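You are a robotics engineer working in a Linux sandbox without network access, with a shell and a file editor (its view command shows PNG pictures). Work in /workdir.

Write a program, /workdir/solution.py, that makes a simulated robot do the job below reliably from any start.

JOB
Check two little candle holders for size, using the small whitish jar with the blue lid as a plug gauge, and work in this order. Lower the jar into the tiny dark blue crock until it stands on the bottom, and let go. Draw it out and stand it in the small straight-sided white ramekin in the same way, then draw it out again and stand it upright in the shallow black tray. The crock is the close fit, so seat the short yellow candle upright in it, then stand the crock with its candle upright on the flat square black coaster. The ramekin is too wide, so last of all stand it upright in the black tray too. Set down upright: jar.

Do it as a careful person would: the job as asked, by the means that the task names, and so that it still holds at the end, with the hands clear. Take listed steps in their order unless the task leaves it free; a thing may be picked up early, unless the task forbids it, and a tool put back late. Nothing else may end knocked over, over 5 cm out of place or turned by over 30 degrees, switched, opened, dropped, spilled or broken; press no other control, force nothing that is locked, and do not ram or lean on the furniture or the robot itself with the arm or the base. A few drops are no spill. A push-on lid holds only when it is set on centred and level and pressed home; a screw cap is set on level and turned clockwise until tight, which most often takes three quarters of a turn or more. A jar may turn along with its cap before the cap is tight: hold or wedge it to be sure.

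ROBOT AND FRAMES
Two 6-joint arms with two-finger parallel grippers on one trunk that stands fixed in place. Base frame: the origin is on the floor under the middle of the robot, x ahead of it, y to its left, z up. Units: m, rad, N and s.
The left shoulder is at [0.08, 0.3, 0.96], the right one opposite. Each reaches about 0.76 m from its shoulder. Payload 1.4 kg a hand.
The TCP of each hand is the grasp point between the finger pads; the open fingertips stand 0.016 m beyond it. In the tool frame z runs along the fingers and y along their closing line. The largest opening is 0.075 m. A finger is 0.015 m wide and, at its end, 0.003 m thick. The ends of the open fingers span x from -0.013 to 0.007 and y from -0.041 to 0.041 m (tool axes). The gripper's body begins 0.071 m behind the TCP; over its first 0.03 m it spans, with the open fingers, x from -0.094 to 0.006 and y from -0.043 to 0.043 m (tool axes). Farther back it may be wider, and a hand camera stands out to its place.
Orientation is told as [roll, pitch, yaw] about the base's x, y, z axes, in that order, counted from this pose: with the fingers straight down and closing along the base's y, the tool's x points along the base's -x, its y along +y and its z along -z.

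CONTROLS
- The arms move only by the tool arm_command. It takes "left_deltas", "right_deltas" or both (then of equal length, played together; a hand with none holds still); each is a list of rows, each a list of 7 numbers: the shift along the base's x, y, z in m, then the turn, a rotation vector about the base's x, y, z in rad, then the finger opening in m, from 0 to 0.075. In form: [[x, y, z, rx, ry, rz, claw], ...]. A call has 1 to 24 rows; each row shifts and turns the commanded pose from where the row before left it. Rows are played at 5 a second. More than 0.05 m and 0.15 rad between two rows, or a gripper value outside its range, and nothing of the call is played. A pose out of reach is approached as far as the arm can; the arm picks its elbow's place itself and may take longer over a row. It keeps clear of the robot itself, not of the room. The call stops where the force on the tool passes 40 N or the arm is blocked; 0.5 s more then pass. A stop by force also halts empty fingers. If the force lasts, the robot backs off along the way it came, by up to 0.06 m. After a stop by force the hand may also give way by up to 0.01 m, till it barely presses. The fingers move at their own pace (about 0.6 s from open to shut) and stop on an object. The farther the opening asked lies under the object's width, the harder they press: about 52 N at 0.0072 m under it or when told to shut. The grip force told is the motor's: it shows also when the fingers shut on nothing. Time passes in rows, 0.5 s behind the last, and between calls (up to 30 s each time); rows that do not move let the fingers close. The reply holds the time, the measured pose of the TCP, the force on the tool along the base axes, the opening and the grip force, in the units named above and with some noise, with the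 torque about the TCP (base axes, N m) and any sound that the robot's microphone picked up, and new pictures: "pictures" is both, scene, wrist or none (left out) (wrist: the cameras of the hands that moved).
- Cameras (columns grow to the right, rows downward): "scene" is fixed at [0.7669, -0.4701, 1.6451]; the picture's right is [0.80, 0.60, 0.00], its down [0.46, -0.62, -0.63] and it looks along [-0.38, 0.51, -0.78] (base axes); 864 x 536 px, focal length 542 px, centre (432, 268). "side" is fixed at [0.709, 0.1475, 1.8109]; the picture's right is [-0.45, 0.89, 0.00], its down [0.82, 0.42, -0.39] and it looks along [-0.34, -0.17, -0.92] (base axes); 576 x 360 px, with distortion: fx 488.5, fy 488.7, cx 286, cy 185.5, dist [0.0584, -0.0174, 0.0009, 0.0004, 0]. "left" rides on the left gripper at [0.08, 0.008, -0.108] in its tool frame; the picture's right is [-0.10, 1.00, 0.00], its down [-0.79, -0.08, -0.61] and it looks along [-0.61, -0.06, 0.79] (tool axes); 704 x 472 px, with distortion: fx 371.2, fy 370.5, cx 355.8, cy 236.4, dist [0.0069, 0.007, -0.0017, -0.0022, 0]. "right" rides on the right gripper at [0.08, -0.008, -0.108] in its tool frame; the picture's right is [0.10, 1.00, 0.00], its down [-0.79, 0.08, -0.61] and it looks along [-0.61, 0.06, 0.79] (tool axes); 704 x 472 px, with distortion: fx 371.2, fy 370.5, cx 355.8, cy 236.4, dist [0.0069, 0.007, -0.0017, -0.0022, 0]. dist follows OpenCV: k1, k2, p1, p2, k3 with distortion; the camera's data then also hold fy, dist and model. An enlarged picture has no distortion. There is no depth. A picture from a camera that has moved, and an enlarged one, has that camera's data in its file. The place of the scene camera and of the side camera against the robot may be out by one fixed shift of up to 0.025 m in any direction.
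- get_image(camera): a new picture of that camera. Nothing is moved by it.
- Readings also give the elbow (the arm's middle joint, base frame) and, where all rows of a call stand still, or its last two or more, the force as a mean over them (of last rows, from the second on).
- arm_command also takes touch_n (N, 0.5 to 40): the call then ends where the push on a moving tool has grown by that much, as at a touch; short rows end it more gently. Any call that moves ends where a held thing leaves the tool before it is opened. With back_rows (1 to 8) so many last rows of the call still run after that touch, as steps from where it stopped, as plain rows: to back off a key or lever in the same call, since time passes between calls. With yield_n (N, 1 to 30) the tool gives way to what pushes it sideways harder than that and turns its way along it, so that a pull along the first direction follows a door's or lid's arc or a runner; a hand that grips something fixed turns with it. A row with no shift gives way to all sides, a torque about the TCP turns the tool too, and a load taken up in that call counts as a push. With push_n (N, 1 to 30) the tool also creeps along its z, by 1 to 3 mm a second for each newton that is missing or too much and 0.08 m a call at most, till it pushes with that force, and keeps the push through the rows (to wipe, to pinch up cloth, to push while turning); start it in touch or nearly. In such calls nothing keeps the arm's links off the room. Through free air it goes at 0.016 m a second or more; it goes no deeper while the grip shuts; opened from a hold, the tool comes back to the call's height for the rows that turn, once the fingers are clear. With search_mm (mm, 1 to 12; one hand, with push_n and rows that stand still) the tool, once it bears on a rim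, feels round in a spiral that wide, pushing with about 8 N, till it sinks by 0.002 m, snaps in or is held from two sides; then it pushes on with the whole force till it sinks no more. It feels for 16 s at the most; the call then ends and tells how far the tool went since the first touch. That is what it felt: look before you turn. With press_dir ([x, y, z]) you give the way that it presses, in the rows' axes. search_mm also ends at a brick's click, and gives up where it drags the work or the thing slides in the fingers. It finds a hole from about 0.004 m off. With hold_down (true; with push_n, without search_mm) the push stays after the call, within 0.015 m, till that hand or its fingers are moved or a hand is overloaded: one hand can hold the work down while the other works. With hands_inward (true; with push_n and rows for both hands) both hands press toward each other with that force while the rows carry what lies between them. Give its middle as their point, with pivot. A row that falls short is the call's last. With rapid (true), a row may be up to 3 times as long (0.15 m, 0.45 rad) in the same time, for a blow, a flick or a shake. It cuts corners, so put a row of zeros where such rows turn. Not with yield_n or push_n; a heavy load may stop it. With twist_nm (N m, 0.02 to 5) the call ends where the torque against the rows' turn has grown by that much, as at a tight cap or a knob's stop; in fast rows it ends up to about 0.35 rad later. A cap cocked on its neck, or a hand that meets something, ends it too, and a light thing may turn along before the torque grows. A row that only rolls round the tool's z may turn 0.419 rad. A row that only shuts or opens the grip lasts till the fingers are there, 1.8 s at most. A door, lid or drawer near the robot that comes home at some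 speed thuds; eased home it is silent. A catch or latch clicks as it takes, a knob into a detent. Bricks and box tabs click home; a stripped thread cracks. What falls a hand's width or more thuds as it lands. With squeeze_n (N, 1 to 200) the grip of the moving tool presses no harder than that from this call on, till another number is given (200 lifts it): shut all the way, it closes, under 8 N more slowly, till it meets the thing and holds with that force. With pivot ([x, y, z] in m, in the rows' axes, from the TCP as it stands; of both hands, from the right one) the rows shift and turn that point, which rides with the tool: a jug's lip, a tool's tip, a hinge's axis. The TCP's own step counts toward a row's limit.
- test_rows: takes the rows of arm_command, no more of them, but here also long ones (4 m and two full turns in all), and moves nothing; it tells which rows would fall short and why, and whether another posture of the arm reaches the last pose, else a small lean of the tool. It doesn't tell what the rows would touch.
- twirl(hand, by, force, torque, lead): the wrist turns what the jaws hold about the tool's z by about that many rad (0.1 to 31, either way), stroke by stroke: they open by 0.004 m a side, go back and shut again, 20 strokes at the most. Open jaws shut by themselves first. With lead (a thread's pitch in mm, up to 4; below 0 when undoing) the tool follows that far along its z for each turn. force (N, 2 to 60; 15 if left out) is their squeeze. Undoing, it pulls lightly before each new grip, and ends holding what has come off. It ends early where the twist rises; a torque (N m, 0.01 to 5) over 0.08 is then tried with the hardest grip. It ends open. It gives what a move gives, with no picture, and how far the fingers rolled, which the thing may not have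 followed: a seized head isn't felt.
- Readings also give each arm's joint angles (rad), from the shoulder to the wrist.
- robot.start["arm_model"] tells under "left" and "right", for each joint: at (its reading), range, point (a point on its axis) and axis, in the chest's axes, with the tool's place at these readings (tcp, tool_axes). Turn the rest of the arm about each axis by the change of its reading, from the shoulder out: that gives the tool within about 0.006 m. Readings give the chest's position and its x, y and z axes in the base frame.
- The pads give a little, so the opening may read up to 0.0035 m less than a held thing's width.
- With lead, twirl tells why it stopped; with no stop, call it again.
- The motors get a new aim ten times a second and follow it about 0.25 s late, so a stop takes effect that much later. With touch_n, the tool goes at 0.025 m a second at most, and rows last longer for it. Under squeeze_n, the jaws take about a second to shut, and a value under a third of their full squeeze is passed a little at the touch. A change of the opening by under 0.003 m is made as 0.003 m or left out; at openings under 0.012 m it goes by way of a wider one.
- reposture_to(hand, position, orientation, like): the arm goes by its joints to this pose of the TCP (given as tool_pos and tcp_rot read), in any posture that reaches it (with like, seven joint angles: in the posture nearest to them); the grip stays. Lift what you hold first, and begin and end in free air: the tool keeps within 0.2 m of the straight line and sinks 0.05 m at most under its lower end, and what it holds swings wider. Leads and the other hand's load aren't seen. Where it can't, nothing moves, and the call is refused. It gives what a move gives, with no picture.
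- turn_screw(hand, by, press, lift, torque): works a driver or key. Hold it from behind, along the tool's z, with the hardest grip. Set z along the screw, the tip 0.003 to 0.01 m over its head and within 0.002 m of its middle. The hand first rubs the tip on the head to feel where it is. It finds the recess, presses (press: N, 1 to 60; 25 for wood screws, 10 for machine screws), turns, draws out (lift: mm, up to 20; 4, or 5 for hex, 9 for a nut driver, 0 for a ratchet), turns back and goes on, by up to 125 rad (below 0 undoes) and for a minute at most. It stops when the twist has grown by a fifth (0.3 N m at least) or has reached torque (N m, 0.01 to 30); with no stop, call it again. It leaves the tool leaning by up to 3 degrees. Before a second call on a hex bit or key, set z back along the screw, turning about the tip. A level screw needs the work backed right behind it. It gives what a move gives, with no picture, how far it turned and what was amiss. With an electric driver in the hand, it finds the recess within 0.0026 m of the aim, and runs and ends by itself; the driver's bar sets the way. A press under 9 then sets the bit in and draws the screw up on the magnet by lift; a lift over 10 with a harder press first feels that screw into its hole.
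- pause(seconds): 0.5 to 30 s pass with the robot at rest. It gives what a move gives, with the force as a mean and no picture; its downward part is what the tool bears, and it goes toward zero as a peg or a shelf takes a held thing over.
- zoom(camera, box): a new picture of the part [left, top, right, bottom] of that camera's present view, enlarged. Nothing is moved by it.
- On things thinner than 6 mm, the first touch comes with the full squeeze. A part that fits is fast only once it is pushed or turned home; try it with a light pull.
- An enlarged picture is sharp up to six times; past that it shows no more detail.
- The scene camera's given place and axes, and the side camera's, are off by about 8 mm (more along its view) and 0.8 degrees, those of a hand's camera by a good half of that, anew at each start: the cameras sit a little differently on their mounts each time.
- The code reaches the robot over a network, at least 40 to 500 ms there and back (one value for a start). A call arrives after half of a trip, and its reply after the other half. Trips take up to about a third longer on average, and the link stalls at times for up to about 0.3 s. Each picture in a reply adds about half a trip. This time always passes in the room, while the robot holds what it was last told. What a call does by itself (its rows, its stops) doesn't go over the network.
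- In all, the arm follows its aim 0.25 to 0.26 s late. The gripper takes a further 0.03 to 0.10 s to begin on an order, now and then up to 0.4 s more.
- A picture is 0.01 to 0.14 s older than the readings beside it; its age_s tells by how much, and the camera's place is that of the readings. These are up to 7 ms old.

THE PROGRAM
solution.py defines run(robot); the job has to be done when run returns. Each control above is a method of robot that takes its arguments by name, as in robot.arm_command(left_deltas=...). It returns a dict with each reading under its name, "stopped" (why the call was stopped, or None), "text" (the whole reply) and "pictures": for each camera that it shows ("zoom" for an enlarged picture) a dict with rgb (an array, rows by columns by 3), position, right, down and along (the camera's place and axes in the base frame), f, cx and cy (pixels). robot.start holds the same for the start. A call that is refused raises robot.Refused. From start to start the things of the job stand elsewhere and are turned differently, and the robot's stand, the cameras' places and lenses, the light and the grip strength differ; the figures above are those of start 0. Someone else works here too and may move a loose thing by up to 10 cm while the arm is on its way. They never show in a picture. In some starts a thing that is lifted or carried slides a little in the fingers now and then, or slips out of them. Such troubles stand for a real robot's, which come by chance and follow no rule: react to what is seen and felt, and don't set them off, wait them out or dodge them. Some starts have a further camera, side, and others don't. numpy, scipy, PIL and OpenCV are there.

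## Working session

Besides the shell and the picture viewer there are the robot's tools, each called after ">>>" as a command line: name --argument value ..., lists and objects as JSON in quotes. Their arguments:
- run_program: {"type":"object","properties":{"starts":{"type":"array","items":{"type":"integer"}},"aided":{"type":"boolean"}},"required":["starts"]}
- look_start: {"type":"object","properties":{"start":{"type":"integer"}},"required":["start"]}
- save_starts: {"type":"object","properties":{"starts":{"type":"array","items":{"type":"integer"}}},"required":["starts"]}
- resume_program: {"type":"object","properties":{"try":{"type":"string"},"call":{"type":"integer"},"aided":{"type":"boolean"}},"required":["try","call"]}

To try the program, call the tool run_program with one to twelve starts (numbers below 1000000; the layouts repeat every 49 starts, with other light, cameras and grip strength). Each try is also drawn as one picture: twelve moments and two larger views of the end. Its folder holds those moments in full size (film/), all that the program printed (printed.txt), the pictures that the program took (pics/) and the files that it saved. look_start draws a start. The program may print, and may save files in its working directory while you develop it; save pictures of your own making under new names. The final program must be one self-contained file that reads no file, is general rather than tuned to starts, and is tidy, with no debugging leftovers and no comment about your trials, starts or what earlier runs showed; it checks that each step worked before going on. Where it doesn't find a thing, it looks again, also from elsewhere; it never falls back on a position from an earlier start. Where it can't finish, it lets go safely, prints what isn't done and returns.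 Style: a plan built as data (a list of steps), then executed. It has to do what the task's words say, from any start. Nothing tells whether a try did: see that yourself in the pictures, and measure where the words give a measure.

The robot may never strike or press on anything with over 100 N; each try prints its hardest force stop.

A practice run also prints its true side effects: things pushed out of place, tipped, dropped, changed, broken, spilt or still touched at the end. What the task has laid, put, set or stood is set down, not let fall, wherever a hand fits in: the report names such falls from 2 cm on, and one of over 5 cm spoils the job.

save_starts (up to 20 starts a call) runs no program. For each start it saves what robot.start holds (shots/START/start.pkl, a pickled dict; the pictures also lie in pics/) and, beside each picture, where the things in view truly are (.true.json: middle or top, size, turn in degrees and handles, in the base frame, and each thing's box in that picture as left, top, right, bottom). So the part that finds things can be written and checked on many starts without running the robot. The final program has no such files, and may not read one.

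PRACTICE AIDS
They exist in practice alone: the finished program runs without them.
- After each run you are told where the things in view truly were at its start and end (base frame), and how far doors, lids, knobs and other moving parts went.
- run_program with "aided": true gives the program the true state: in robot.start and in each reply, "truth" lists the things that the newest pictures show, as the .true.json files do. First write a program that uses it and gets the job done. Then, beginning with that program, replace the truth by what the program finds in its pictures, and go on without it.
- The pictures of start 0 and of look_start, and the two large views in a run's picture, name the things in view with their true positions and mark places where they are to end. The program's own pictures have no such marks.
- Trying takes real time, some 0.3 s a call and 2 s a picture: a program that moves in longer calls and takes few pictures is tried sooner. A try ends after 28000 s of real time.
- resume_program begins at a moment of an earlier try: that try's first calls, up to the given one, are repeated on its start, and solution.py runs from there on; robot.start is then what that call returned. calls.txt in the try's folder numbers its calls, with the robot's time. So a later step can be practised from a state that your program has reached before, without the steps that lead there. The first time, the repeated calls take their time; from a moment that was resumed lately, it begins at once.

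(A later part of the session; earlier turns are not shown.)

```bash
cd /workdir && cat src/1_shapes.py src/2_vision.py
```

```text
"""Checks two candle holders with a jar as plug gauge, then puts candle, crock and ramekin in their places.

The fixed cameras give a rough map of the things. Each hand's camera then fits models of them to the edges
in its pictures, which tells where the hand truly is and how the held thing sits in it. Lengths are in
metres and angles in radians; a pose is a 4 x 4 matrix.
"""
from collections import namedtuple
from contextlib import suppress

import cv2
import numpy as np
from scipy.spatial.transform import Rotation

Step = namedtuple('Step', 'thing onto leave_room_for', defaults=[None])

PLAN = [
    Step('jar', 'crock'),
    Step('jar', 'ramekin'),
    Step('jar', 'tray', leave_room_for='ramekin'),
    Step('candle', 'crock'),
    Step('crock', 'coaster'),
    Step('ramekin', 'tray'),
]

TABLE = 0.88
UP = np.array([0., 0., 1.])


class Setback(Exception):
    """Something did not go as expected; the step is taken up again from a fresh look."""


# ---------------------------------------------------------------- poses

def turn(vector):
    vector = np.array(vector, float)
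    if vector.ndim == 1:
        return cv2.Rodrigues(vector)[0]
    return Rotation.from_rotvec(vector.reshape(-1, 3)).as_matrix().reshape(vector.shape + (3,))


def twist_between(start, end):
    """The shift and the turn, along the base's axes, from one pose to another."""
    return np.r_[(end - start)[:3, 3], Rotation.from_matrix(end[:3, :3] @ start[:3, :3].T).as_rotvec()]


def frame(position=(0, 0, 0), axes=np.eye(3)):
    pose = np.zeros(np.broadcast_shapes(np.shape(position)[:-1], np.shape(axes)[:-2]) + (4, 4))
    pose[..., :3, :3], pose[..., :3, 3], pose[..., 3, 3] = axes, position, 1
    return pose


def inverse(pose):
    axes = np.swapaxes(pose[..., :3, :3], -1, -2)
    return frame(-(axes @ pose[..., :3, 3:])[..., 0], axes)


def apply(pose, points):
    """The points moved by a pose, or by each of a stack of poses."""
    origin = pose[:3, 3] if pose.ndim == 2 else pose[..., None, :3, 3]
    return np.asarray(points) @ np.swapaxes(pose[..., :3, :3], -1, -2) + origin


def twisted(pose, twist, about=np.zeros(3)):
    """The pose shifted and turned along the outer axes; `about` is the centre of the turn in its own frame."""
    twist = np.asarray(twist, float)
    axes = turn(twist[..., 3:]) @ pose[..., :3, :3]
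    return frame(pose[..., :3, 3] + twist[..., :3] + (pose[..., :3, :3] - axes) @ about, axes)


def spin(angle):
    return frame(axes=turn(np.multiply.outer(angle, UP)))


def shifted(pose, shift):
    return frame(pose[..., :3, 3] + shift, pose[..., :3, :3])


def dot(a, b):
    return (a * b).sum(-1)


def angle_between(a, b, axis):
    return np.arctan2(dot(np.cross(a, b), axis), dot(a, b))


def unit(vector):
    return vector / np.maximum(np.linalg.norm(vector, axis=-1, keepdims=True), 1e-12)


def ramp(value, zero, one):
    return np.clip((value - zero) / (one - zero), 0, 1)


def lean(pose):
    return np.arccos(np.clip(pose[2, 2], -1, 1))


def upright(pose):
    return lean(pose) < 0.17


def mm(values):
    return np.array(values, float) / 1000


# ---------------------------------------------------------------- the things

BLUE, YELLOW, WHITE, DARK, GREY, WOOD = range(6)


class Shape:
    """A profile of (radius, height) corners, in mm, swept round an axis or round a rectangular core.

    `creases` are the corners that show as lines, and `paint` gives the colour of the band after a corner.
    """

    def __init__(self, profile, sides, creases, paint, core=(0, 0)):
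        self.profile, self.core, self.paint = mm(profile), mm(core), paint
        self.rim, self.height = self.profile.max(0)
        self.floor = self.profile[-1, 1]
        self.radius = self.rim + np.linalg.norm(self.core)
        self.middle = UP * self.height / 2
        if self.core.any():
            quarter = np.linspace(0, np.pi / 2, sides // 4)
            angles = np.concatenate([quarter + k * np.pi / 2 for k in range(4)])
            hubs = np.repeat([[1, 1], [-1, 1], [-1, -1], [1, -1]], sides // 4, 0) * self.core
        else:
            angles, hubs = np.arange(sides) * 2 * np.pi / sides, np.zeros((sides, 2))
        ring = np.c_[np.cos(angles), np.sin(angles)]
        self.grid = grid = np.array([np.c_[hubs * (r > 0) + r * ring, np.full(sides, z)] for r, z in self.profile])
        corners = np.c_[[[1, 1], [-1, 1], [-1, -1], [1, -1]] * (self.core + self.rim + 0.012), np.zeros(4)]
        border = np.linspace(corners, np.roll(corners, 1, 0), 6, endpoint=False).reshape(-1, 3)
        self.surround = border if self.core.any() else border[:0]
        self.after = after = np.roll(grid, -1, 1)
        self.areas = np.cross(after[1:] - grid[:-1], grid[1:] - after[:-1])
        face = np.arange((len(grid) - 1) * sides).reshape(-1, sides)
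        rings = np.arange(1, len(grid) - 1)
        self.ends = np.r_[np.stack([grid[1:-1], after[1:-1]], 2).reshape(-1, 2, 3),
                          np.stack([grid[1:-2], grid[2:-1]], 2).reshape(-1, 2, 3)]
        self.faces = np.r_[np.stack([face[:-1], face[1:]], 2).reshape(-1, 2),
                           np.stack([np.roll(face, 1, 1)[1:-1], face[1:-1]], 2).reshape(-1, 2)]
        self.crease = np.r_[np.repeat(np.isin(rings, creases), sides), np.zeros((len(rings) - 1) * sides, bool)]
        section = np.zeros((int(self.height * 4000) + 12, int(self.rim * 4000) + 12), np.uint8)
        flats = 1 if self.core.any() else np.cos(np.pi / sides)
        cv2.fillPoly(section, [np.round(self.profile * [flats, 1] * 4000 + [0, 4]).astype(np.int32)], 1)
        self.section = cv2.erode(section, np.ones((3, 3), np.uint8)).astype(bool)

    def lowest(self, place):
        return apply(place, self.grid.reshape(-1, 3))[:, 2].min()

    def toppled(self, count):
        """Poses in which the thing lies on its side over the origin, in so many directions."""
        pose = frame(axes=turn([0, np.pi / 2, 0])) @ frame(-self.middle)
        return spin(np.arange(count) * 2 * np.pi / count) @ shifted(pose, -UP * self.lowest(pose))

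    def off_axis(self, points):
        beyond = np.maximum(np.abs(points[..., :2]) - self.core, 0)
        return np.hypot(beyond[..., 0], beyond[..., 1])

    def distance(self, points):
        """Roughly how far the points lie from the thing; only a tray counts as open on top."""
        off, z = self.off_axis(points), points[..., 2]
        aside, above = off - self.rim, np.maximum(z - self.height, -z)
        if self.core.any() and self.floor < self.height:
            inside = np.minimum(np.hypot(self.inset(points), np.maximum(above, 0)), z - self.floor)
            return np.where(off < self.profile[-2, 0], inside, np.hypot(np.maximum(aside, 0), np.maximum(above, 0)))
        return np.hypot(np.maximum(aside, 0), np.maximum(above, 0)) + np.minimum(np.maximum(aside, above), 0)

    def inset(self, points):
        """How far inside the edge of the floor the points lie, seen from above."""
        inward = np.maximum((self.core - np.abs(points[..., :2])).min(-1), 0)
        return self.profile[-2, 0] - self.off_axis(points) + inward

    def hides(self, points, eye):
        """Which of the points this shape hides from the eye, all in its own frame."""
        way = unit(eye - points)
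        size = np.hypot(self.radius, self.height / 2)
        nearest = np.einsum('ij,ij->i', self.middle - points, way)
        near = np.linalg.norm(points + way * nearest[:, None] - self.middle, axis=1) < size
        steps = np.maximum(nearest[near] - size, 0.001)[:, None] + np.arange(0, 2 * size, 0.0015)
        probes = points[near, None] + way[near, None] * steps[..., None]
        rows, cols = self.section.shape
        solid = self.section[np.clip(np.round(probes[..., 2] * 4000).astype(int) + 4, 0, rows - 1),
                             np.minimum(np.round(self.off_axis(probes) * 4000).astype(int), cols - 1)]
        hidden = np.zeros(len(points), bool)
        hidden[near] = (solid & (steps < np.linalg.norm(eye - points[near], axis=1)[:, None])).any(1)
        return hidden

    def edges(self, eye, count):
        """Points on the outlines and creases that face the eye, and the edge's direction at each."""
        facing = np.einsum('ijk,ik->ij', self.areas.reshape(-1, 3)[self.faces], eye - self.ends.mean(1)) > 0
        ends = self.ends[(facing[:, 0] != facing[:, 1]) | (self.crease & facing.all(1))]
        total = np.cumsum(np.linalg.norm(ends[:, 1] - ends[:, 0], axis=1))
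        at = np.arange(0.5, count) * total[-1] / count
        k = np.searchsorted(total, at)
        way = unit(ends[k, 1] - ends[k, 0])
        points = ends[k, 1] - way * (total[k] - at)[:, None]
        seen = ~self.hides(points, eye)
        return points[seen], way[seen]

    def spots(self, eye, count):
        """Points on the coloured faces that the eye sees, and the colour of each."""
        paint = np.array([self.paint.get(band, -1) for band in range(len(self.areas))])
        shown = np.maximum(np.einsum('ijk,ijk->ij', self.areas, eye - self.grid[1:]), 0) * (paint >= 0)[:, None]
        total = np.cumsum(shown)
        band, side = np.unravel_index(np.searchsorted(total, np.arange(0.5, count) * total[-1] / count), shown.shape)
        s, t = np.random.default_rng(0).uniform(0.15, 0.85, (2, count, 1))
        low, high = (self.grid[b, side] * (1 - s) + self.after[b, side] * s for b in (band, band + 1))
        points = np.r_[low * (1 - t) + high * t, self.surround]
        colours = np.r_[paint[band], np.full(len(self.surround), WOOD)]
        seen = ~self.hides(points, eye) & (colours >= 0)
        return points[seen], colours[seen]


SHAPES = {
    'crock': Shape([(0, 0), (22.2, 0), (25.1, 2.1), (27.85, 54.5), (25.7, 56), (23.7, 54.5), (22, 6), (0, 6)],
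                   32, [3, 5], {2: BLUE, 3: BLUE, 4: BLUE, 5: BLUE}),
    'ramekin': Shape([(0, 0), (36.1, 0), (36.1, 35.3), (32, 38.2), (27.7, 35.3), (27.7, 8), (0, 8)],
                     32, [2, 4], {2: WHITE, 3: WHITE, 4: WHITE}),
    'jar': Shape([(0, 0), (19, 0), (21.2, 2.6), (21.2, 57.6), (18, 62.9), (18.6, 63), (18.6, 74.6), (0, 74.6)],
                 12, [5, 6], {5: BLUE, 6: BLUE}),
    'candle': Shape([(0, 0), (20, 0), (20, 49.5), (0, 49.5)], 12, [2], {1: YELLOW, 2: YELLOW}),
    'tray': Shape([(0, 0), (9, 0), (11.5, 2.7), (12, 23.5), (10.5, 24.4), (9, 23.5), (8, 3.6), (0, 3.6)],
                  16, [], {2: DARK, 3: DARK, 4: DARK, 5: DARK, 6: GREY}, core=(98, 53)),
    'coaster': Shape([(0, 0), (4.8, 0), (4.8, 6.4), (1.2, 7.8), (0, 7.8)], 12, [], {3: DARK}, core=(40, 40)),
}


# ---------------------------------------------------------------- pictures

DIRECTIONS = 12
UNKNOWN = 0.25
Match = namedtuple('Match', 'quality shown edges')


class View:
    """A picture with its camera. Points and poses are given in the camera's frame."""

    def __init__(self, picture, enlarged=False):
        self.enlarged = enlarged
        u, _, v = np.linalg.svd(np.c_[picture['right'], picture['down'], picture['along']])
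        self.pose = frame(picture['position'], u @ v)
        self.focal = np.array([picture['f'], picture.get('fy', picture['f'])])
        self.centre = np.array([picture['cx'], picture['cy']]) - 0.5
        self.dist = picture.get('dist', np.zeros(5))
        self.size = np.array(picture['rgb'].shape[1::-1])
        smooth = cv2.GaussianBlur(picture['rgb'].astype(np.float32) / 255, (0, 0), 0.8)
        self.lab = cv2.cvtColor(smooth, cv2.COLOR_RGB2Lab)
        self.bright = np.percentile(self.lab[::4, ::4, 0], 85)
        self.contrast = np.float32([1, 1.5, 1.5]) * np.float32(np.clip(80 / self.bright, 1, 2))
        self.blocked = np.zeros(self.size[::-1], np.uint8)
        self.stacks = {}

    def pixels(self, points):
        xy = np.clip(points[..., :2] / np.maximum(points[..., 2:], 1e-4), -3, 3)
        k1, k2, p1, p2, _ = self.dist
        x, y = xy[..., 0], xy[..., 1]
        r2 = np.minimum(x * x + y * y, 2)
        gain = 1 + k1 * r2 + k2 * r2 * r2
        bent = np.stack([x * gain + 2 * p1 * x * y + p2 * (r2 + 2 * x * x),
                         y * gain + 2 * p2 * x * y + p1 * (r2 + 2 * y * y)], -1)
        return bent * self.focal + self.centre

    def usable(self, pixels):
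        inside = ((pixels > 2) & (pixels < self.size - 3)).all(-1)
        at = np.clip(np.round(pixels).astype(int), 0, self.size - 1)
        return inside & (self.blocked[at[..., 1], at[..., 0]] == 0)

    def colours(self, pixels):
        if not pixels.size:
            return np.zeros(pixels.shape[:-1] + (3,))
        flat = pixels.reshape(len(pixels), -1, 2).astype(np.float32)
        found = cv2.remap(self.lab, flat, None, cv2.INTER_LINEAR, borderMode=cv2.BORDER_REPLICATE)
        return found.reshape(pixels.shape[:-1] + (3,))

    def likeness(self, lab):
        """How much each colour looks blue, yellow, white, dark, grey and like wood, from 0 to 1."""
        light = lab[..., 0] / self.bright
        red, warm = lab[..., 1] / (lab[..., 0] + 16), lab[..., 2] / (lab[..., 0] + 16)
        return np.array([ramp(warm, 0.02, -0.1),
                         ramp(warm - 1.2 * red, 0.26, 0.38),
                         ramp(warm, 0.24, 0.15) * ramp(warm, -0.15, -0.05) * ramp(light, 0.35, 0.55),
                         ramp(light, 0.85, 0.6) * ramp(np.abs(warm), 0.22, 0.12),
                         ramp(np.abs(warm), 0.2, 0.12),
                         ramp(light, 0.4, 0.6) * ramp(warm, 0.06, 0.14)])

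    def stack(self, shrink):
        """Maps at a reduced size: the edges in each direction, then the colours."""
        if shrink not in self.stacks:
            small = cv2.resize(self.lab, None, fx=1 / shrink, fy=1 / shrink, interpolation=cv2.INTER_AREA)
            gx, gy = (cv2.Sobel(small * self.contrast, -1, dx, 1 - dx) / 8 for dx in (1, 0))
            xx, xy, yy = (gx * gx).sum(2), (gx * gy).sum(2), (gy * gy).sum(2)
            angles = (np.arange(DIRECTIONS, dtype=np.float32) * np.pi / DIRECTIONS)[:, None, None]
            c, s = np.cos(angles), np.sin(angles)
            energy = np.sqrt(np.maximum(xx * c * c + 2 * xy * c * s + yy * s * s, 0))
            lead = np.maximum(energy - 2 * np.roll(energy, DIRECTIONS // 2, 0), 0)
            edges = [(e + cv2.dilate(e, np.ones((3, 3), np.uint8))) / 2 for e in lead / (lead + 3)]
            blocked = cv2.resize(self.blocked, small.shape[1::-1], interpolation=cv2.INTER_NEAREST) > 0
            maps = np.where(blocked, UNKNOWN, np.concatenate([edges, self.likeness(small)])).astype(np.float32)
            self.stacks[shrink] = np.pad(maps, ((0, 0), (1, 1), (1, 1)), constant_values=UNKNOWN)
        return self.stacks[shrink]

    def lookup(self, pixels, layers, shrink):
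        maps = self.stack(shrink)
        at = np.clip(np.round((pixels + 0.5) / shrink + 0.5).astype(int), 0, np.array(maps.shape[:0:-1]) - 1)
        return maps[layers, at[..., 1], at[..., 0]]

    def nearest_edge(self, pixels, along, reach):
        """The normal at each pixel, the offset along it to the likeliest edge within reach, and a trust in it."""
        across = along[:, ::-1] * [1, -1]
        steps = np.arange(-np.ceil(reach) - 2, np.ceil(reach) + 2.1, 0.5)
        lines = (pixels[:, None, None] + across[:, None, None] * steps[:, None, None]
                 + along[:, None, None] * np.arange(-2, 3)[:, None])
        profile = self.colours(lines).mean(2) * self.contrast
        slope = np.linalg.norm(profile[:, 2:] - profile[:, :-2], axis=2)
        left, mid, right, steps = slope[:, :-2], slope[:, 1:-1], slope[:, 2:], steps[2:-2]
        peak = (mid >= left) & (mid > right) & self.usable(lines[:, 2:-2, 2])
        merit = np.where(peak, np.sqrt(mid) * np.exp(-0.5 * (steps / (0.7 * reach)) ** 2), 0)
        rows, best = np.arange(len(pixels)), merit.argmax(1)
        a, b, c = left[rows, best], mid[rows, best], right[rows, best]
        offset = steps[best] + 0.25 * np.clip((c - a) / np.maximum(2 * b - a - c, 1e-6), -1, 1)
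        return across, offset, np.where(merit[rows, best] > 0, ramp(b, 0, 5) ** 2, 0)


def uncovered(points, items, skip):
    """Which points (in the camera's frame) none of the (shape, pose) items hides, but for the one skipped."""
    free = points[:, 2] > 0.02
    for k, (shape, pose) in enumerate(items):
        if k != skip and free.any():
            back = inverse(pose)
            free[free] = ~shape.hides(apply(back, points[free]), back[:3, 3])
    return free


def outline(view, items, k, count=260):
    """The edge points of item k that no item hides: in its own frame, as pixels, and their direction there."""
    shape, pose = items[k]
    points, way = shape.edges(inverse(pose)[:3, 3], count)
    free = uncovered(apply(pose, points), items, k)
    pixels = view.pixels(apply(pose, points[free]))
    return points[free], pixels, unit(view.pixels(apply(pose, points[free] + way[free] * 1e-4)) - pixels)


def pattern(view, items, wanted, count=120):
    """What to look for in the maps of a view to find the wanted items: points, map layers and weights."""
    points, layers, weights = [], [], []
    for k in wanted:
        shape, pose = items[k]
        edge, _, along = outline(view, items, k, count)
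        spots, paint = shape.spots(inverse(pose)[:3, 3], count // 3)
        free = uncovered(apply(pose, spots), items, k)
        normal = np.round(np.arctan2(-along[:, 0], along[:, 1]) / np.pi * DIRECTIONS).astype(int) % DIRECTIONS
        points += [apply(pose, edge), apply(pose, spots[free])]
        layers += [normal, DIRECTIONS + paint[free]]
        weights += [np.full(len(edge), 0.65 / max(len(edge), 1)), np.full(free.sum(), 0.35 / max(free.sum(), 1))]
    return np.concatenate(points), np.concatenate(layers), np.concatenate(weights) / len(wanted)


def peaks(score, count, spacing=7):
    rows, cols = np.nonzero(score >= cv2.dilate(score, np.ones((spacing, spacing), np.uint8)))
    return [(score[rows[k], cols[k]], rows[k], cols[k]) for k in np.argsort(-score[rows, cols])[:count]]


def slide(view, items, wanted, angle, stretches, count):
    """The shifts of the wanted items, across the view and along it, that lay them best on the picture."""
    shrink = 2 if angle < 0.12 else 3
    points, layers, weights = pattern(view, items, wanted)
    shape, pose = items[wanted[0]]
    middle = apply(pose, shape.middle)
    steps = np.arange(-int(angle * view.focal[0] / shrink), int(angle * view.focal[0] / shrink) + 1) * shrink
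    shifts = np.stack(np.meshgrid(steps, steps), -1)
    found = []
    for stretch in stretches:
        pixels = view.pixels(points + middle * stretch)
        score = np.array([view.lookup(pixels + row[:, None], layers, shrink) @ weights for row in shifts], np.float32)
        for merit, row, col in peaks(score, count):
            across = np.r_[shifts[row, col] / view.focal, 0] * middle[2] * (1 + stretch)
            found.append((merit, middle * stretch + across))
    return [shift for _, shift in sorted(found, key=lambda entry: -entry[0])[:count]]


def sweep(view, camera, group, poses, box, count):
    """Where in a box of the table a group of items, turned as one of the poses, looks likeliest."""
    back, size = inverse(camera), group[0][0].radius
    step = np.clip(size / 15, 0.0025, 0.0075)
    centres = [np.array([x, y, 0]) for x in np.arange(box[0] + 0.06, box[1] + 0.06, 0.12)
               for y in np.arange(box[2] + 0.06, box[3] + 0.06, 0.12)]
    side = np.arange(-0.06, 0.06, step)
    tile = np.stack([*np.meshgrid(side, side), np.zeros((len(side),) * 2)], -1)
    found = []
    for centre in centres:
        middle = apply(back, centre + UP * TABLE)
        if (np.abs(view.pixels(middle) / view.size - 0.5) > 0.6).any():
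            continue
        shrink = max(1, int(round(view.focal[0] * step / middle[2] / 1.3)))
        moves = tile @ back[:3, :3].T
        for pose in poses:
            items = [(shape, back @ shifted(pose, centre) @ seat) for shape, seat in group]
            points, layers, weights = pattern(view, items, range(len(items)), 75)
            tint = layers >= DIRECTIONS
            score = view.lookup(view.pixels(moves[..., None, :] + points[tint]), layers[tint], shrink) @ weights[tint]
            likely = score > 0.45 * weights[tint].sum()
            if len(poses) > 1 and score.max() < 0.15 * weights[tint].sum():
                break
            pixels = view.pixels(moves[likely][:, None] + points[~tint])
            score[likely] += view.lookup(pixels, layers[~tint], shrink) @ weights[~tint]
            found += [(merit, shifted(pose, centre + tile[row, col]))
                      for merit, row, col in peaks(score.astype(np.float32), 2)]
    chosen = []
    for _, pose in sorted(found, key=lambda entry: -entry[0]):
        if len(chosen) < count and all(np.linalg.norm((pose - other)[:2, 3]) > 0.4 * size for other in chosen):
            chosen.append(pose)
    return chosen


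def settle(misses, x, sigma, trust, reach):
    """One robust least-squares step on parameters x with priors of width sigma round zero."""
    miss = misses(x)
    slopes = np.array([(misses(x + d) - miss) * 1e3 for d in np.diag(sigma * 1e-3)]).T
    step, scale = np.zeros(len(x)), max(0.25 * reach, 0.5)
    for width in (2, 1.4, 1, 1):
        weight = trust / (1 + ((miss + slopes @ step) / (width * scale)) ** 2) ** 2 / (1 + 2 * scale) ** 2
        normal = slopes.T @ (slopes * weight[:, None]) + np.eye(len(x))
        step = -np.linalg.solve(normal, slopes.T @ (weight * miss) + x / sigma)
    return x + step * sigma, np.linalg.inv(normal)


def fit(view, scene, wanted, sigma, reaches, start=None):
    """The parameters x that lay the wanted ones of the items `scene(x)` on the edges in the picture.

    Their covariance, in units of sigma, comes second.
    """
    sigma = np.asarray(sigma, float)
    x, doubt = np.zeros(len(sigma)) if start is None else np.array(start, float), np.eye(len(sigma))
    for reach in reaches:
        items = scene(x)
        lines = [outline(view, items, k) for k in wanted]
        pixels, along = (np.concatenate([line[part] for line in lines]) for part in (1, 2))
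        seen = view.usable(pixels)
        if seen.sum() < 5:
            break
        across, offset, trust = view.nearest_edge(pixels[seen], along[seen], reach)

        def misses(x):
            items = scene(x)
            points = np.concatenate([apply(items[k][1], line[0]) for k, line in zip(wanted, lines)])
            return np.einsum('ij,ij->i', view.pixels(points[seen]) - pixels[seen], across) - offset

        x, doubt = settle(misses, x, sigma, trust, reach)
    return x, doubt


def share_shown(view, items, k):
    shape, pose = items[k]
    return view.usable(outline(view, items, k, 80)[1]).sum() / max(len(shape.edges(inverse(pose)[:3, 3], 80)[0]), 1)


def match(view, items, k):
    """How well item k agrees with the picture in edges and colour, and what share of its edges can be seen."""
    shape, pose = items[k]
    _, pixels, along = outline(view, items, k)
    seen = view.usable(pixels)
    if seen.sum() < 10:
        return Match(0, 0, 0)
    _, offset, trust = view.nearest_edge(pixels[seen], along[seen], 3)
    spots, paint = shape.spots(inverse(pose)[:3, 3], 120)
    spots = apply(pose, spots)
    free = uncovered(spots, items, k) & view.usable(view.pixels(spots))
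    tint = 1
    if free.sum() > 5:
        likeness = view.likeness(view.colours(view.pixels(spots[free])))[paint[free], np.arange(free.sum())]
        around = paint[free] == WOOD
        tint = np.prod([ramp(likeness[part].mean(), 0.05, full) for part, full in ((~around, 0.5), (around, 0.75))
                        if part.any()])
    edges = np.mean(np.sqrt(trust) * ramp(np.abs(offset), 1.8, 0.8))
    return Match(edges * tint, share_shown(view, items, k), edges)


def seek(view, scene, wanted, sigma, start):
    """Like `fit`, but searches all of the picture that sigma allows for the wanted items."""
    def middle(x):
        shape, pose = scene(x)[wanted[0]]
        return apply(pose, shape.middle)

    here = middle(start)
    slopes = np.array([(middle(start + d) - here) * 1e3 for d in np.diag(sigma * 1e-3)]).T
    along = np.linalg.norm(unit(here) @ slopes) / np.linalg.norm(here)
    across = np.linalg.norm(np.cross(unit(here), slopes.T)) / np.linalg.norm(here)
    stretches = np.arange(-int(50 * along), int(50 * along) + 1) * 0.05
    shifts = [np.zeros(3)] + slide(view, scene(start), wanted, np.clip(2.5 * across, 0.04, 0.35), stretches, 3)
    reaches = (24, 18, 14, 11, 8, 5, 3, 2) if len(wanted) > 2 else (8, 5, 3, 2)
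    tries = [fit(view, scene, wanted, sigma, reaches, start + sigma * (np.linalg.pinv(slopes) @ shift))[0]
             for shift in shifts]

    def merit(x):
        agreements = [match(view, scene(x), k) for k in wanted]
        return sum(quality * min(1, 0.5 + 2 * shown) for quality, shown, _ in agreements) - 0.004 * np.sum((x / sigma) ** 2)

    return max(tries, key=merit)
```

```bash
cd /workdir && cat src/3_arm.py src/4_bench.py
```

```text
# ---------------------------------------------------------------- the arms

DOWN = np.diag([-1., 1., -1.])
OPEN, EMPTY = 0.075, 0.02
SQUEEZE, TOUCH = 35, 20
UPPER_ARM, FOREARM, ELBOW_CRANK, WRIST_LINK, SHOULDER_OUT = 0.264, 0.2524, 0.24, 0.0739, 0.02
WRIST = mm([-44, 0, -166.4])
FINGER = mm([(6, 31, -63), (6, 24.7, -53.4), (5.5, 7.5, -11.2), (5.5, 2.75, 15.9), (-0.3, 0.5, 18.6),
             (-10.9, -0.2, 10.9), (-50.3, 2.1, -34.2), (-85, 2, -72)])
PALM = mm([(6, -70, -62), (6, 70, -62), (6, 70, -110), (6, -70, -110)])
# How far the readings may be out: at each joint, by the map's own shift and turn, and by what varies with posture.
FLAWS = np.r_[0.015, 0.02, 0.025, 0.04, 0.04, 0.04, [0.012] * 3, 0.008, 0.008, 0.015, [0.003] * 3, [0.01] * 3]
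Posture = namedtuple('Posture', 'angles axes points spare')


def both_fingers(points, opening):
    return [(points + [0, opening / 2, 0]) * [1, side, 1] for side in (-1, 1)]


class OpenFingers:
    """The edges of the open fingers, as an item that can be fitted to the hand's own picture."""

    def __init__(self):
        lines = [(finger[k], finger[k + 1] - finger[k], np.linspace(0.12, end, count))
                 for finger in both_fingers(FINGER, OPEN)
                 for k, end, count in ((1, 0.88, 48), (2, 0.88, 24), (4, 0.88, 15), (5, 0.7, 48))]
        self.points = np.concatenate([start + way * t[:, None] for start, way, t in lines])
        self.ways = np.concatenate([np.tile(unit(way), (len(t), 1)) for _, way, t in lines])

    def edges(self, eye, count):
        return self.points, self.ways

    def spots(self, eye, count):
        return np.zeros((0, 3)), np.zeros(0, int)


class Hand:
    """One arm. `read` is the tool's pose as the motors tell it, and `pose` where it truly is on the map."""

    def __init__(self, robot, side):
        self.robot, self.side = robot, side
        model = robot.start['arm_model'][side]
        self.limits = np.delete(model['range'], 2, 0)
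        self.base = robot.start['chest position'] + np.r_[model['point'][0][:2], model['point'][1][2]]
        self.order, self.load = OPEN, {}
        self.read = self.opening = self.parked = self.last_view = None
        self.forget_bearings()
        self.take_readings(robot.start)
        self.mount = self.told_mount = inverse(self.read) @ View(robot.start['pictures'][side]).pose

    @property
    def held(self):
        return next(iter(self.load), None)

    @property
    def laden(self):
        return bool(self.load) and self.opening > EMPTY

    def forget_bearings(self):
        self.flaws, self.doubt, self.looks = np.zeros(len(FLAWS)), np.diag(FLAWS ** 2), 0

    def take_readings(self, reply):
        axes = Rotation.from_euler('xyz', reply[self.side + '_tcp_rot']).as_matrix() @ DOWN
        before, self.read = self.read, frame(reply[self.side + '_tool_pos'], axes)
        self.opening = reply[self.side + '_opening']
        if before is not None:
            travel = np.linalg.norm(twist_between(before, self.read) * [1, 1, 1, 0.25, 0.25, 0.25])
            kept = np.where(np.arange(len(FLAWS)) < 12, np.exp(-travel / 20), np.exp(-travel / 0.4))
            self.flaws *= kept
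            self.doubt = self.doubt * np.outer(kept, kept) + np.diag(FLAWS ** 2 * (1 - kept ** 2))

    def posture(self, tools):
        """The joints that give each pose of the tool, and roughly how far it could go on before a limit."""
        x, z = tools[..., :3, 0], tools[..., :3, 2]
        wrist = tools[..., :3, 3] + tools[..., :3, :3] @ WRIST
        out = unit((wrist - self.base) * [1, 1, 0])
        across = np.cross(UP, out)
        hinge = unit(np.cross(across, z))
        link = np.cross(hinge, across)
        shoulder, knuckle = self.base + SHOULDER_OUT * out, wrist - WRIST_LINK * link
        span = np.linalg.norm(knuckle - shoulder, axis=-1, keepdims=True)
        lift = np.arccos(np.clip((UPPER_ARM ** 2 + span ** 2 - FOREARM ** 2) / (2 * UPPER_ARM * span), -1, 1))
        upper = (np.cos(lift) * (knuckle - shoulder) + np.sin(lift) * np.cross(knuckle - shoulder, across)) / span
        elbow = shoulder + UPPER_ARM * upper
        angles = np.stack([np.arctan2(out[..., 1], out[..., 0]), angle_between(UP, upper, across),
                           angle_between(upper, knuckle - elbow, across) + ELBOW_CRANK,
                           angle_between(knuckle - elbow, link, across) - ELBOW_CRANK,
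                           angle_between(link, z, hinge) + np.pi / 2, angle_between(hinge, x, z)], -1)
        play = np.minimum(angles - self.limits[:, 0], self.limits[:, 1] - angles)[..., [0, 1, 3, 4, 5]].min(-1)
        play = np.minimum(play, self.limits[2, 1] - angles[..., 2])
        return Posture(angles, np.stack(np.broadcast_arrays(UP, across, across, across, hinge, z), -2),
                       np.stack(np.broadcast_arrays(self.base, shoulder, elbow, knuckle, wrist, wrist), -2),
                       np.minimum(UPPER_ARM + FOREARM - span[..., 0], 0.1 * play))

    def by_joints(self, start, end, shares):
        """The poses of the tool while all joints turn evenly from one pose to another."""
        first, last = self.posture(np.array([start, end])).angles
        angles = first + np.outer(shares, last - first) + [0, 0, -ELBOW_CRANK, ELBOW_CRANK, -np.pi / 2, 0]
        links = [[SHOULDER_OUT, 0, 0], UPPER_ARM * UP, FOREARM * UP, WRIST_LINK * UP, np.zeros(3), -WRIST]
        tools = frame(self.base)
        for angle, axis, link in zip(angles.T, np.eye(3)[[2, 1, 1, 1, 0, 2]], links):
            tools = tools @ frame(axes=turn(np.outer(angle, axis))) @ frame(link)
        return tools

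    def limbs(self, tool):
        """Points along the middle of the arm, from the shoulder to the fingers."""
        joints = np.r_[self.posture(tool).points[1:5], apply(tool, mm([(-20, 0, -80), (-5, 0, -20)]))]
        return np.linspace(joints[:-1], joints[1:], 10).reshape(-1, 3)

    def leverage(self, tools):
        """The twist of the tool that each of the flaws gives."""
        joints, tip = self.posture(tools), tools[..., None, :3, 3]
        by_joint = np.concatenate([np.cross(joints.axes, tip - joints.points), joints.axes], -1)
        local = np.broadcast_to(np.eye(6), by_joint.shape)
        by_map = local.copy()
        by_map[..., 3:, :3] = np.cross(np.eye(3), tip - [0.5, 0, TABLE])
        return np.swapaxes(np.concatenate([by_joint, by_map, local], -2), -1, -2)

    @property
    def pose(self):
        return twisted(self.read, self.leverage(self.read) @ self.flaws)

    def as_read(self, tools, rounds=3):
        """What the motors will read when the tool truly has these poses."""
        read = tools
        for _ in range(rounds):
            read = twisted(tools, -self.leverage(read) @ self.flaws)
        return read

    def spread(self):
        """A matrix that turns six unit deviations into the twist by which the tool may be off `pose`."""
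        leverage = self.leverage(self.read)
        return np.linalg.cholesky(leverage @ self.doubt @ leverage.T + np.diag([3e-4] * 3 + [1e-3] * 3) ** 2)

    def learn(self, deviations, doubt):
        """Takes in a measurement of the tool's true pose, given in the units of `spread`."""
        gain = self.doubt @ self.leverage(self.read).T @ np.linalg.inv(self.spread()).T
        seen = twisted(self.pose, self.spread() @ deviations)
        self.flaws += gain @ deviations
        self.flaws[12:] += twist_between(self.pose, seen)
        self.doubt -= gain @ (np.eye(6) - doubt) @ gain.T
        self.looks += 1

    def command(self, rows, **options):
        """Plays rows of six numbers; tells whether they ran to their end."""
        for first in range(0, len(rows), 24):
            deltas = [[*map(float, row), self.order] for row in rows[first:first + 24]]
            reply = self.robot.arm_command(**{self.side + '_deltas': deltas}, **options)
            self.take_readings(reply)
            if self.load and not self.laden:
                raise Setback(f'the {self.held} has slipped out of the fingers')
            if reply['stopped'] or 'out of reach' in reply['text']:
                return False
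        return True

    def follow(self, tools, stride=0.025, **options):
        """Moves through poses on the map."""
        self.parked, rows, last = None, [], self.read
        for tool in self.as_read(np.array(tools)):
            step = twist_between(last, tool)
            count = int(max(np.linalg.norm(step[:3]) / stride, np.linalg.norm(step[3:]) / 0.13)) + 1
            rows, last = rows + [step / count] * count, tool
        return self.command(rows, **options)

    def gap_to(self, tool):
        twist = twist_between(self.pose, tool)
        return np.linalg.norm(twist[:3] * [1, 1, 0.6]) + 0.05 * np.linalg.norm(twist[3:])

    def go(self, tool, within=0.0015, stride=0.012, **options):
        """Moves straight to a pose on the map, and makes up for what the soft joints fall short by."""
        twist, stops = twist_between(self.pose, tool), 0
        if self.gap_to(tool) > 0.004:
            share = max(1 - 0.008 / max(np.linalg.norm(twist[:3]), 1e-6), 0.5)
            stops += not self.follow([twisted(self.pose, twist * share)], stride, **options)
        for _ in range(4 if within > 0.001 else 7):
            if self.gap_to(tool) > within and stops < 2:
                stops += not self.follow([tool], stride, **options)
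        if self.gap_to(tool) > 0.01:
            raise Setback(f'the {self.side} hand was held up')

    def lower_onto(self, level):
        """Sinks until the load bears on a floor at about this height, and then eases off."""
        idle = 0
        for _ in range(10):
            before = self.read[2, 3]
            self.command([[0, 0, -0.003, 0, 0, 0]] * 2, touch_n=TOUCH)
            idle = idle + 1 if before - self.read[2, 3] < 0.0015 else 0
            down = (self.pose @ self.load[self.held])[2, 3] < level + 0.0035
            if idle > (0 if down else 3):
                break
        self.command([[0, 0, 0.004, 0, 0, 0]] * max(idle, 1))
        if not down:
            raise Setback(f'the {self.held} does not go down')

    def grip(self, opening):
        self.order = opening
        self.command(np.zeros((6 if opening == 0 else 4, 6)), squeeze_n=SQUEEZE)

    def view(self):
        """A new picture from the hand's camera, with the hand itself masked."""
        view = View(self.robot.get_image(camera=self.side)['pictures'][self.side])
        self.read = view.pose @ inverse(self.told_mount)
        if not self.looks and not self.load and self.opening > OPEN - 0.002:
            self.find_mount(view)
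        for part in both_fingers(np.r_[FINGER, mm([(6, 31, -85)])], self.opening) + [PALM]:
            cv2.fillPoly(view.blocked, [np.round(view.pixels(apply(inverse(self.mount), part))).astype(np.int32)], 1)
        view.blocked = cv2.dilate(view.blocked, np.ones((7, 7), np.uint8))
        self.last_view = view
        return view

    def find_mount(self, view):
        """Finds how the camera truly sits on the hand, from where the fingers show in its picture."""
        fingers, sigma = OpenFingers(), np.array([0.003, 0.003, 0.005, 0.005, 0.005, 0.005])

        def scene(x):
            return [(fingers, inverse(self.told_mount @ twisted(np.eye(4), x)))]

        shifts = np.mgrid[-10:10.1:1, -10:10.1:1, -16:16.1:2].reshape(3, -1).T / 1000
        points, layers, weights = pattern(view, scene(np.zeros(6)), [0])
        score = view.lookup(view.pixels(points[::3] - shifts[:, None]), layers[::3], 3) @ weights[::3]
        tries = [fit(view, scene, [0], sigma, (6, 4, 3, 2, 2), np.r_[shift, 0, 0, 0])[0]
                 for shift in shifts[np.argsort(-score)[:60:4]]]
        self.mount = inverse(scene(max(tries, key=lambda x: match(view, scene(x), 0).quality))[0][1])


# ---------------------------------------------------------------- the map of the things

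AREA = (0.05, 0.89, -0.6, 0.72)
HOLDERS = ['crock', 'ramekin', 'coaster', 'tray']
SNUG = HOLDERS[:2]
SURE = {'ramekin': 0.7, 'crock': 0.58, 'candle': 0.74, 'jar': 0.66, 'tray': 0.58, 'coaster': 0.76}
YAWS = {'tray': np.arange(20) * np.pi / 20, 'coaster': np.arange(6) * np.pi / 12}
WICK = mm(np.mgrid[-3:3.1:0.4, -3:3.1:0.4, 50:53.1:1.5].reshape(3, -1).T)


def alike(place, other):
    return np.linalg.norm((place - other)[:3, 3]) < 0.02 and place[:3, 2] @ other[:3, 2] > 0.9


class Bench:
    """Where the things are that are not in a hand.

    A thing in `refuted` has gone astray and may have toppled; its entry lists where it was sought in vain.
    """

    def __init__(self, robot, hands):
        self.robot, self.hands, self.places, self.refuted, self.leniency = robot, hands, {}, {}, 0
        self.camera = View(robot.start['pictures']['scene']).pose

    def holder(self, name, place):
        """What the thing is in or on if it is at this place; None for the table."""
        for other in HOLDERS[HOLDERS.index(name) + 1 if name in HOLDERS else 0:]:
            if other in self.places:
                shape, there = SHAPES[other], self.places[other]
                middle = apply(inverse(there) @ place, SHAPES[name].middle)
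                if shape.inset(middle) > 0 and (upright(there) or 0 < middle[2] < shape.height):
                    return other

    def level(self, holder):
        return self.places[holder][2, 3] + SHAPES[holder].floor if holder else TABLE

    def rested(self, name, place):
        """The place brought down onto what is under it, and straightened if it is nearly upright."""
        if upright(place):
            place = frame(place[:3, 3]) @ spin(np.arctan2(place[1, 0], place[0, 0]))
        return shifted(place, UP * (self.level(self.holder(name, place)) - SHAPES[name].lowest(place)))

    def depth(self, name, place):
        """How far the thing has to rise from this place to be clear of what it stands in."""
        holder = self.holder(name, place)
        return SHAPES[holder].height - SHAPES[holder].floor if holder else 0

    def group(self, name):
        """The thing and what stands in it and goes along with it, each with its pose in the thing's frame."""
        riders = [other for other, place in self.places.items() if self.holder(other, place) == name and name in SNUG]
        return {name: np.eye(4), **{other: inverse(self.places[name]) @ self.places[other] for other in riders}}

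    def carrier(self, name):
        """The thing itself, or the holder that it stands snugly in."""
        holder = self.holder(name, self.places[name]) if name else None
        return holder if holder in SNUG else name

    def possible(self, name, place, others):
        """Whether the thing can be at this place, given where the others are."""
        holder = self.holder(name, place)
        if holder in SNUG:
            fits = SHAPES[name].radius < SHAPES[holder].rim - 0.005 and abs(place[:3, 2] @ self.places[holder][:3, 2]) > 0.9
        else:
            fits = not holder or name not in YAWS
        return fits and all(name in HOLDERS or other in HOLDERS or np.linalg.norm((place - there)[:2, 3]) > 0.03
                            for other, there in others.items())

    def unsteady(self, name):
        return name in self.refuted and name not in YAWS

    def missed(self, name):
        """Notes that the thing is not where the map has it, and returns the setback."""
        if name in self.places:
            self.refuted.setdefault(name, []).append(self.places[name])
        return Setback(f'the {name} is not where it should be')

    def put(self, group, place):
        self.places.update({name: place @ seat for name, seat in group.items()})

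    def scene_view(self):
        """A new picture from the scene camera, with the arms and their loads masked."""
        view, back = View(self.robot.get_image(camera='scene')['pictures']['scene']), inverse(self.camera)
        for hand in self.hands:
            loads = [apply(hand.pose @ seat, SHAPES[name].middle) for name, seat in hand.load.items()]
            for point in apply(back, [*hand.limbs(hand.pose), *loads]):
                centre = tuple(np.round(view.pixels(point)).astype(int).tolist())
                cv2.circle(view.blocked, centre, int(0.045 * view.focal[0] / max(point[2], 0.1)), 1, -1)
        return view

    def examine(self, view, camera, group, place):
        """How well a group of things shows near a place, and where it fits the picture best."""
        name, back = next(iter(group)), inverse(camera)
        shape, others = SHAPES[name], {n: p for n, p in self.places.items() if n not in group}

        def scene(x):
            return ([(SHAPES[n], back @ twisted(place, x, shape.middle) @ seat) for n, seat in group.items()]
                    + [(SHAPES[n], back @ p) for n, p in others.items()])

        reaches = (12, 9, 6, 4, 3, 2, 2) if view.enlarged or shape.core.any() else (5, 4, 3, 2, 2)
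        tipping = 0.2 if self.unsteady(name) and self.holder(name, place) not in SNUG else 1e-4
        x, _ = fit(view, scene, range(len(group)), [0.02, 0.02, 0.015, tipping, tipping, 0.2], reaches)
        quality, shown, _ = match(view, scene(x), 0)
        found = twisted(place, x, shape.middle)
        ray = apply(found, shape.middle) - camera[:3, 3]
        found = shifted(found, ray * (shape.lowest(place) - shape.lowest(found)) / ray[2])
        return quality * min(1, shown + 0.45) * self.possible(name, found, others), found

    def find(self, view, camera, name, box, least):
        """Searches a box of the table for the thing, and puts it on the map if it shows well enough."""
        group, on_table = self.group(name), frame(UP * TABLE)
        items = [(SHAPES[n], seat) for n, seat in group.items()]
        guesses = sweep(view, camera, items, on_table @ spin(YAWS.get(name, np.zeros(1))), box, 5)
        guesses += [self.places[holder] for holder in SNUG if holder in self.places and name not in HOLDERS]
        if self.unsteady(name):
            box = box if view.enlarged else self.around(name, 0.24)
            guesses += [self.places[name], *sweep(view, camera, items, on_table @ SHAPES[name].toppled(16), box, 10)]
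        found = [self.examine(view, camera, group, self.rested(name, guess)) for guess in guesses]
        found = [(quality - 0.1 * sum(alike(place, other) for other in self.refuted.get(name, ())), place)
                 for quality, place in found if quality >= least]
        if found:
            self.put(group, self.rested(name, max(found, key=lambda entry: entry[0])[1]))
        return bool(found)

    def look_closer(self, view, name):
        """Tells from an enlarged part of the scene camera's view how a thing lies that may have toppled."""
        middle = apply(inverse(self.camera) @ self.places[name], SHAPES[name].middle)
        half = view.size / 2 / np.clip(middle[2] / view.focal[0] / 0.0005, 2, 6)
        centre = np.clip(view.pixels(middle), half, view.size - half)
        box = np.r_[centre - half, centre + half].astype(int).tolist()
        view = View(self.robot.zoom(camera='scene', box=box)['pictures']['zoom'], enlarged=True)
        if self.find(view, self.camera, name, self.around(name, 0.06), 0.55) and name == 'candle':
            self.places[name] = self.rested(name, self.wick_up(view, self.places[name]))

    def wick_up(self, view, place):
        """The candle's place, turned end for end if the picture shows that its wick is at the other end."""
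        ends = [place, place @ twisted(np.eye(4), [0, 0, 0, np.pi, 0, 0], SHAPES['candle'].middle)]
        for near, far in ends, ends[::-1]:
            if unit(apply(inverse(near), self.camera[:3, 3]))[2] > 0.33:
                colours = view.colours(view.pixels(apply(inverse(self.camera) @ near, WICK))) * view.contrast
                return near if np.linalg.norm(colours - np.median(colours, 0), axis=1).max() > 12 else far
        return place

    def around(self, name, reach):
        return np.repeat(self.places[name][:2, 3], 2) + [-reach, reach - 0.001] * 2

    def watch(self, view, camera, names, anywhere=False):
        """Brings the places of the things up to date; returns those that the picture does not show.

        A thing is sought near its place on the map, unless it has none, or is astray and `anywhere` is set.
        """
        unseen = []
        for name in names:
            box, least = AREA, SURE[name] - self.leniency
            if name in self.places and not (anywhere and name in self.refuted):
                group, place = self.group(name), self.places[name]
                quality, found = self.examine(view, camera, group, place)
                if quality >= SURE[name]:
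                    if np.linalg.norm(twist_between(place, found) * [1, 1, 0, 0, 0, SHAPES[name].core[0]]) > 0.009:
                        self.put(group, self.rested(name, found))
                    continue
                box, least = self.around(name, 0.12), max(SURE[name], quality + 0.15)
            if not self.find(view, camera, name, box, least):
                unseen.append(name)
            elif self.unsteady(name) and camera is self.camera:
                self.look_closer(view, name)
        return unseen

    def level_camera(self, view):
        """Corrects the scene camera's height and slant from the sizes and shapes of the things on the table."""
        names = list(self.places)

        def places(x):
            return [twisted(self.places[n], [a, b, 0, 0, 0, c]) for n, (a, b, c) in zip(names, x[6:].reshape(-1, 3))]

        def scene(x):
            back = inverse(twisted(self.camera, x[:6]))
            return [(SHAPES[n], back @ place) for n, place in zip(names, places(x))]

        x, _ = fit(view, scene, range(len(names)), [0.011] * 3 + [0.008] * 3 + [0.2] * 3 * len(names), (5, 4, 3, 2, 2))
        self.camera, self.places = twisted(self.camera, x[:6]), dict(zip(names, places(x)))

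    def look(self, hand, name, loose=False, close=False):
        """Takes a picture with the hand, and corrects the hand's pose, its load and the map by it.

        The named thing has to show in it, unless it is too `close` for that. If `loose`, it is not taken
        to stand level on anything.
        """
        view, pose, spread = hand.view(), hand.pose, hand.spread()
        back = inverse(pose @ hand.mount)
        near = [n for n, place in self.places.items() if n == name or self.within_view(view, n, back @ place)]
        root = self.carrier(name)
        seats, names, held = hand.load, list(hand.load) + near, len(hand.load)
        sigma = np.concatenate([np.ones(6), [0.004, 0.001, 0.004, 0.015, 0.06, 0.015, 0.2]]
                               + [[0.004, 0.004, 0.006, 0.08, 0.08, 0.2] if (loose and n == name) or self.unsteady(n) else
                                  [0.003, 0.003, 0.0003, 0.001, 0.001, 0.02 if n in YAWS else 0.2] for n in near])

        def load(x):
            slip = twisted(np.eye(4), x[6:12])
            return {n: slip @ seat @ spin(x[12]) for n, seat in seats.items()}

        def places(x):
            return {n: twisted(self.places[n], t, SHAPES[n].middle) for n, t in zip(near, x[13:].reshape(-1, 6))}

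        def scene(x):
            back = inverse(twisted(pose, spread @ x[:6]) @ hand.mount)
            return ([(SHAPES[n], inverse(hand.mount) @ seat) for n, seat in load(x).items()]
                    + [(SHAPES[n], back @ place) for n, place in places(x).items()])

        x, target = np.zeros(len(sigma)), [names.index(n) for n in self.group(root) if n in names]
        if held:
            seats = load(seek(view, scene, range(held), sigma, x))
        if near and not hand.looks:
            x = seek(view, scene, sorted(range(len(names)), key=lambda k: -share_shown(view, scene(x), k)), sigma, x)
        elif target and close and share_shown(view, scene(x), target[0]) < 0.25:
            name = None
        elif target:
            x = seek(view, scene, target, sigma, x)
        x, _ = fit(view, scene, range(len(names)), sigma, (8, 5, 3), x)
        agreeing = [k for k in range(len(names)) if k < held or k in target or match(view, scene(x), k).quality > 0.4]
        x, doubt = fit(view, scene, agreeing, sigma, (3, 2, 2), x) if agreeing else (x, np.eye(len(x)))
        if not hand.looks and len(agreeing) < 2:
            raise Setback(f'the {hand.side} hand cannot take its bearings')
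        for n in filter(None, (hand.held, name)):
            if match(view, scene(x), names.index(n)).edges < 0.57 - self.leniency:
                raise self.missed(n)
        hand.learn(x[:6], doubt[:6, :6])
        hand.load = load(x)
        self.places.update(places(x))

    @staticmethod
    def within_view(view, name, pose):
        middle = apply(pose, SHAPES[name].middle)
        margin = view.focal[0] * SHAPES[name].radius / max(middle[2], 0.05)
        return middle[2] > 0.03 and (np.abs(view.pixels(middle) - view.size / 2) < view.size / 2 + margin).all()
```

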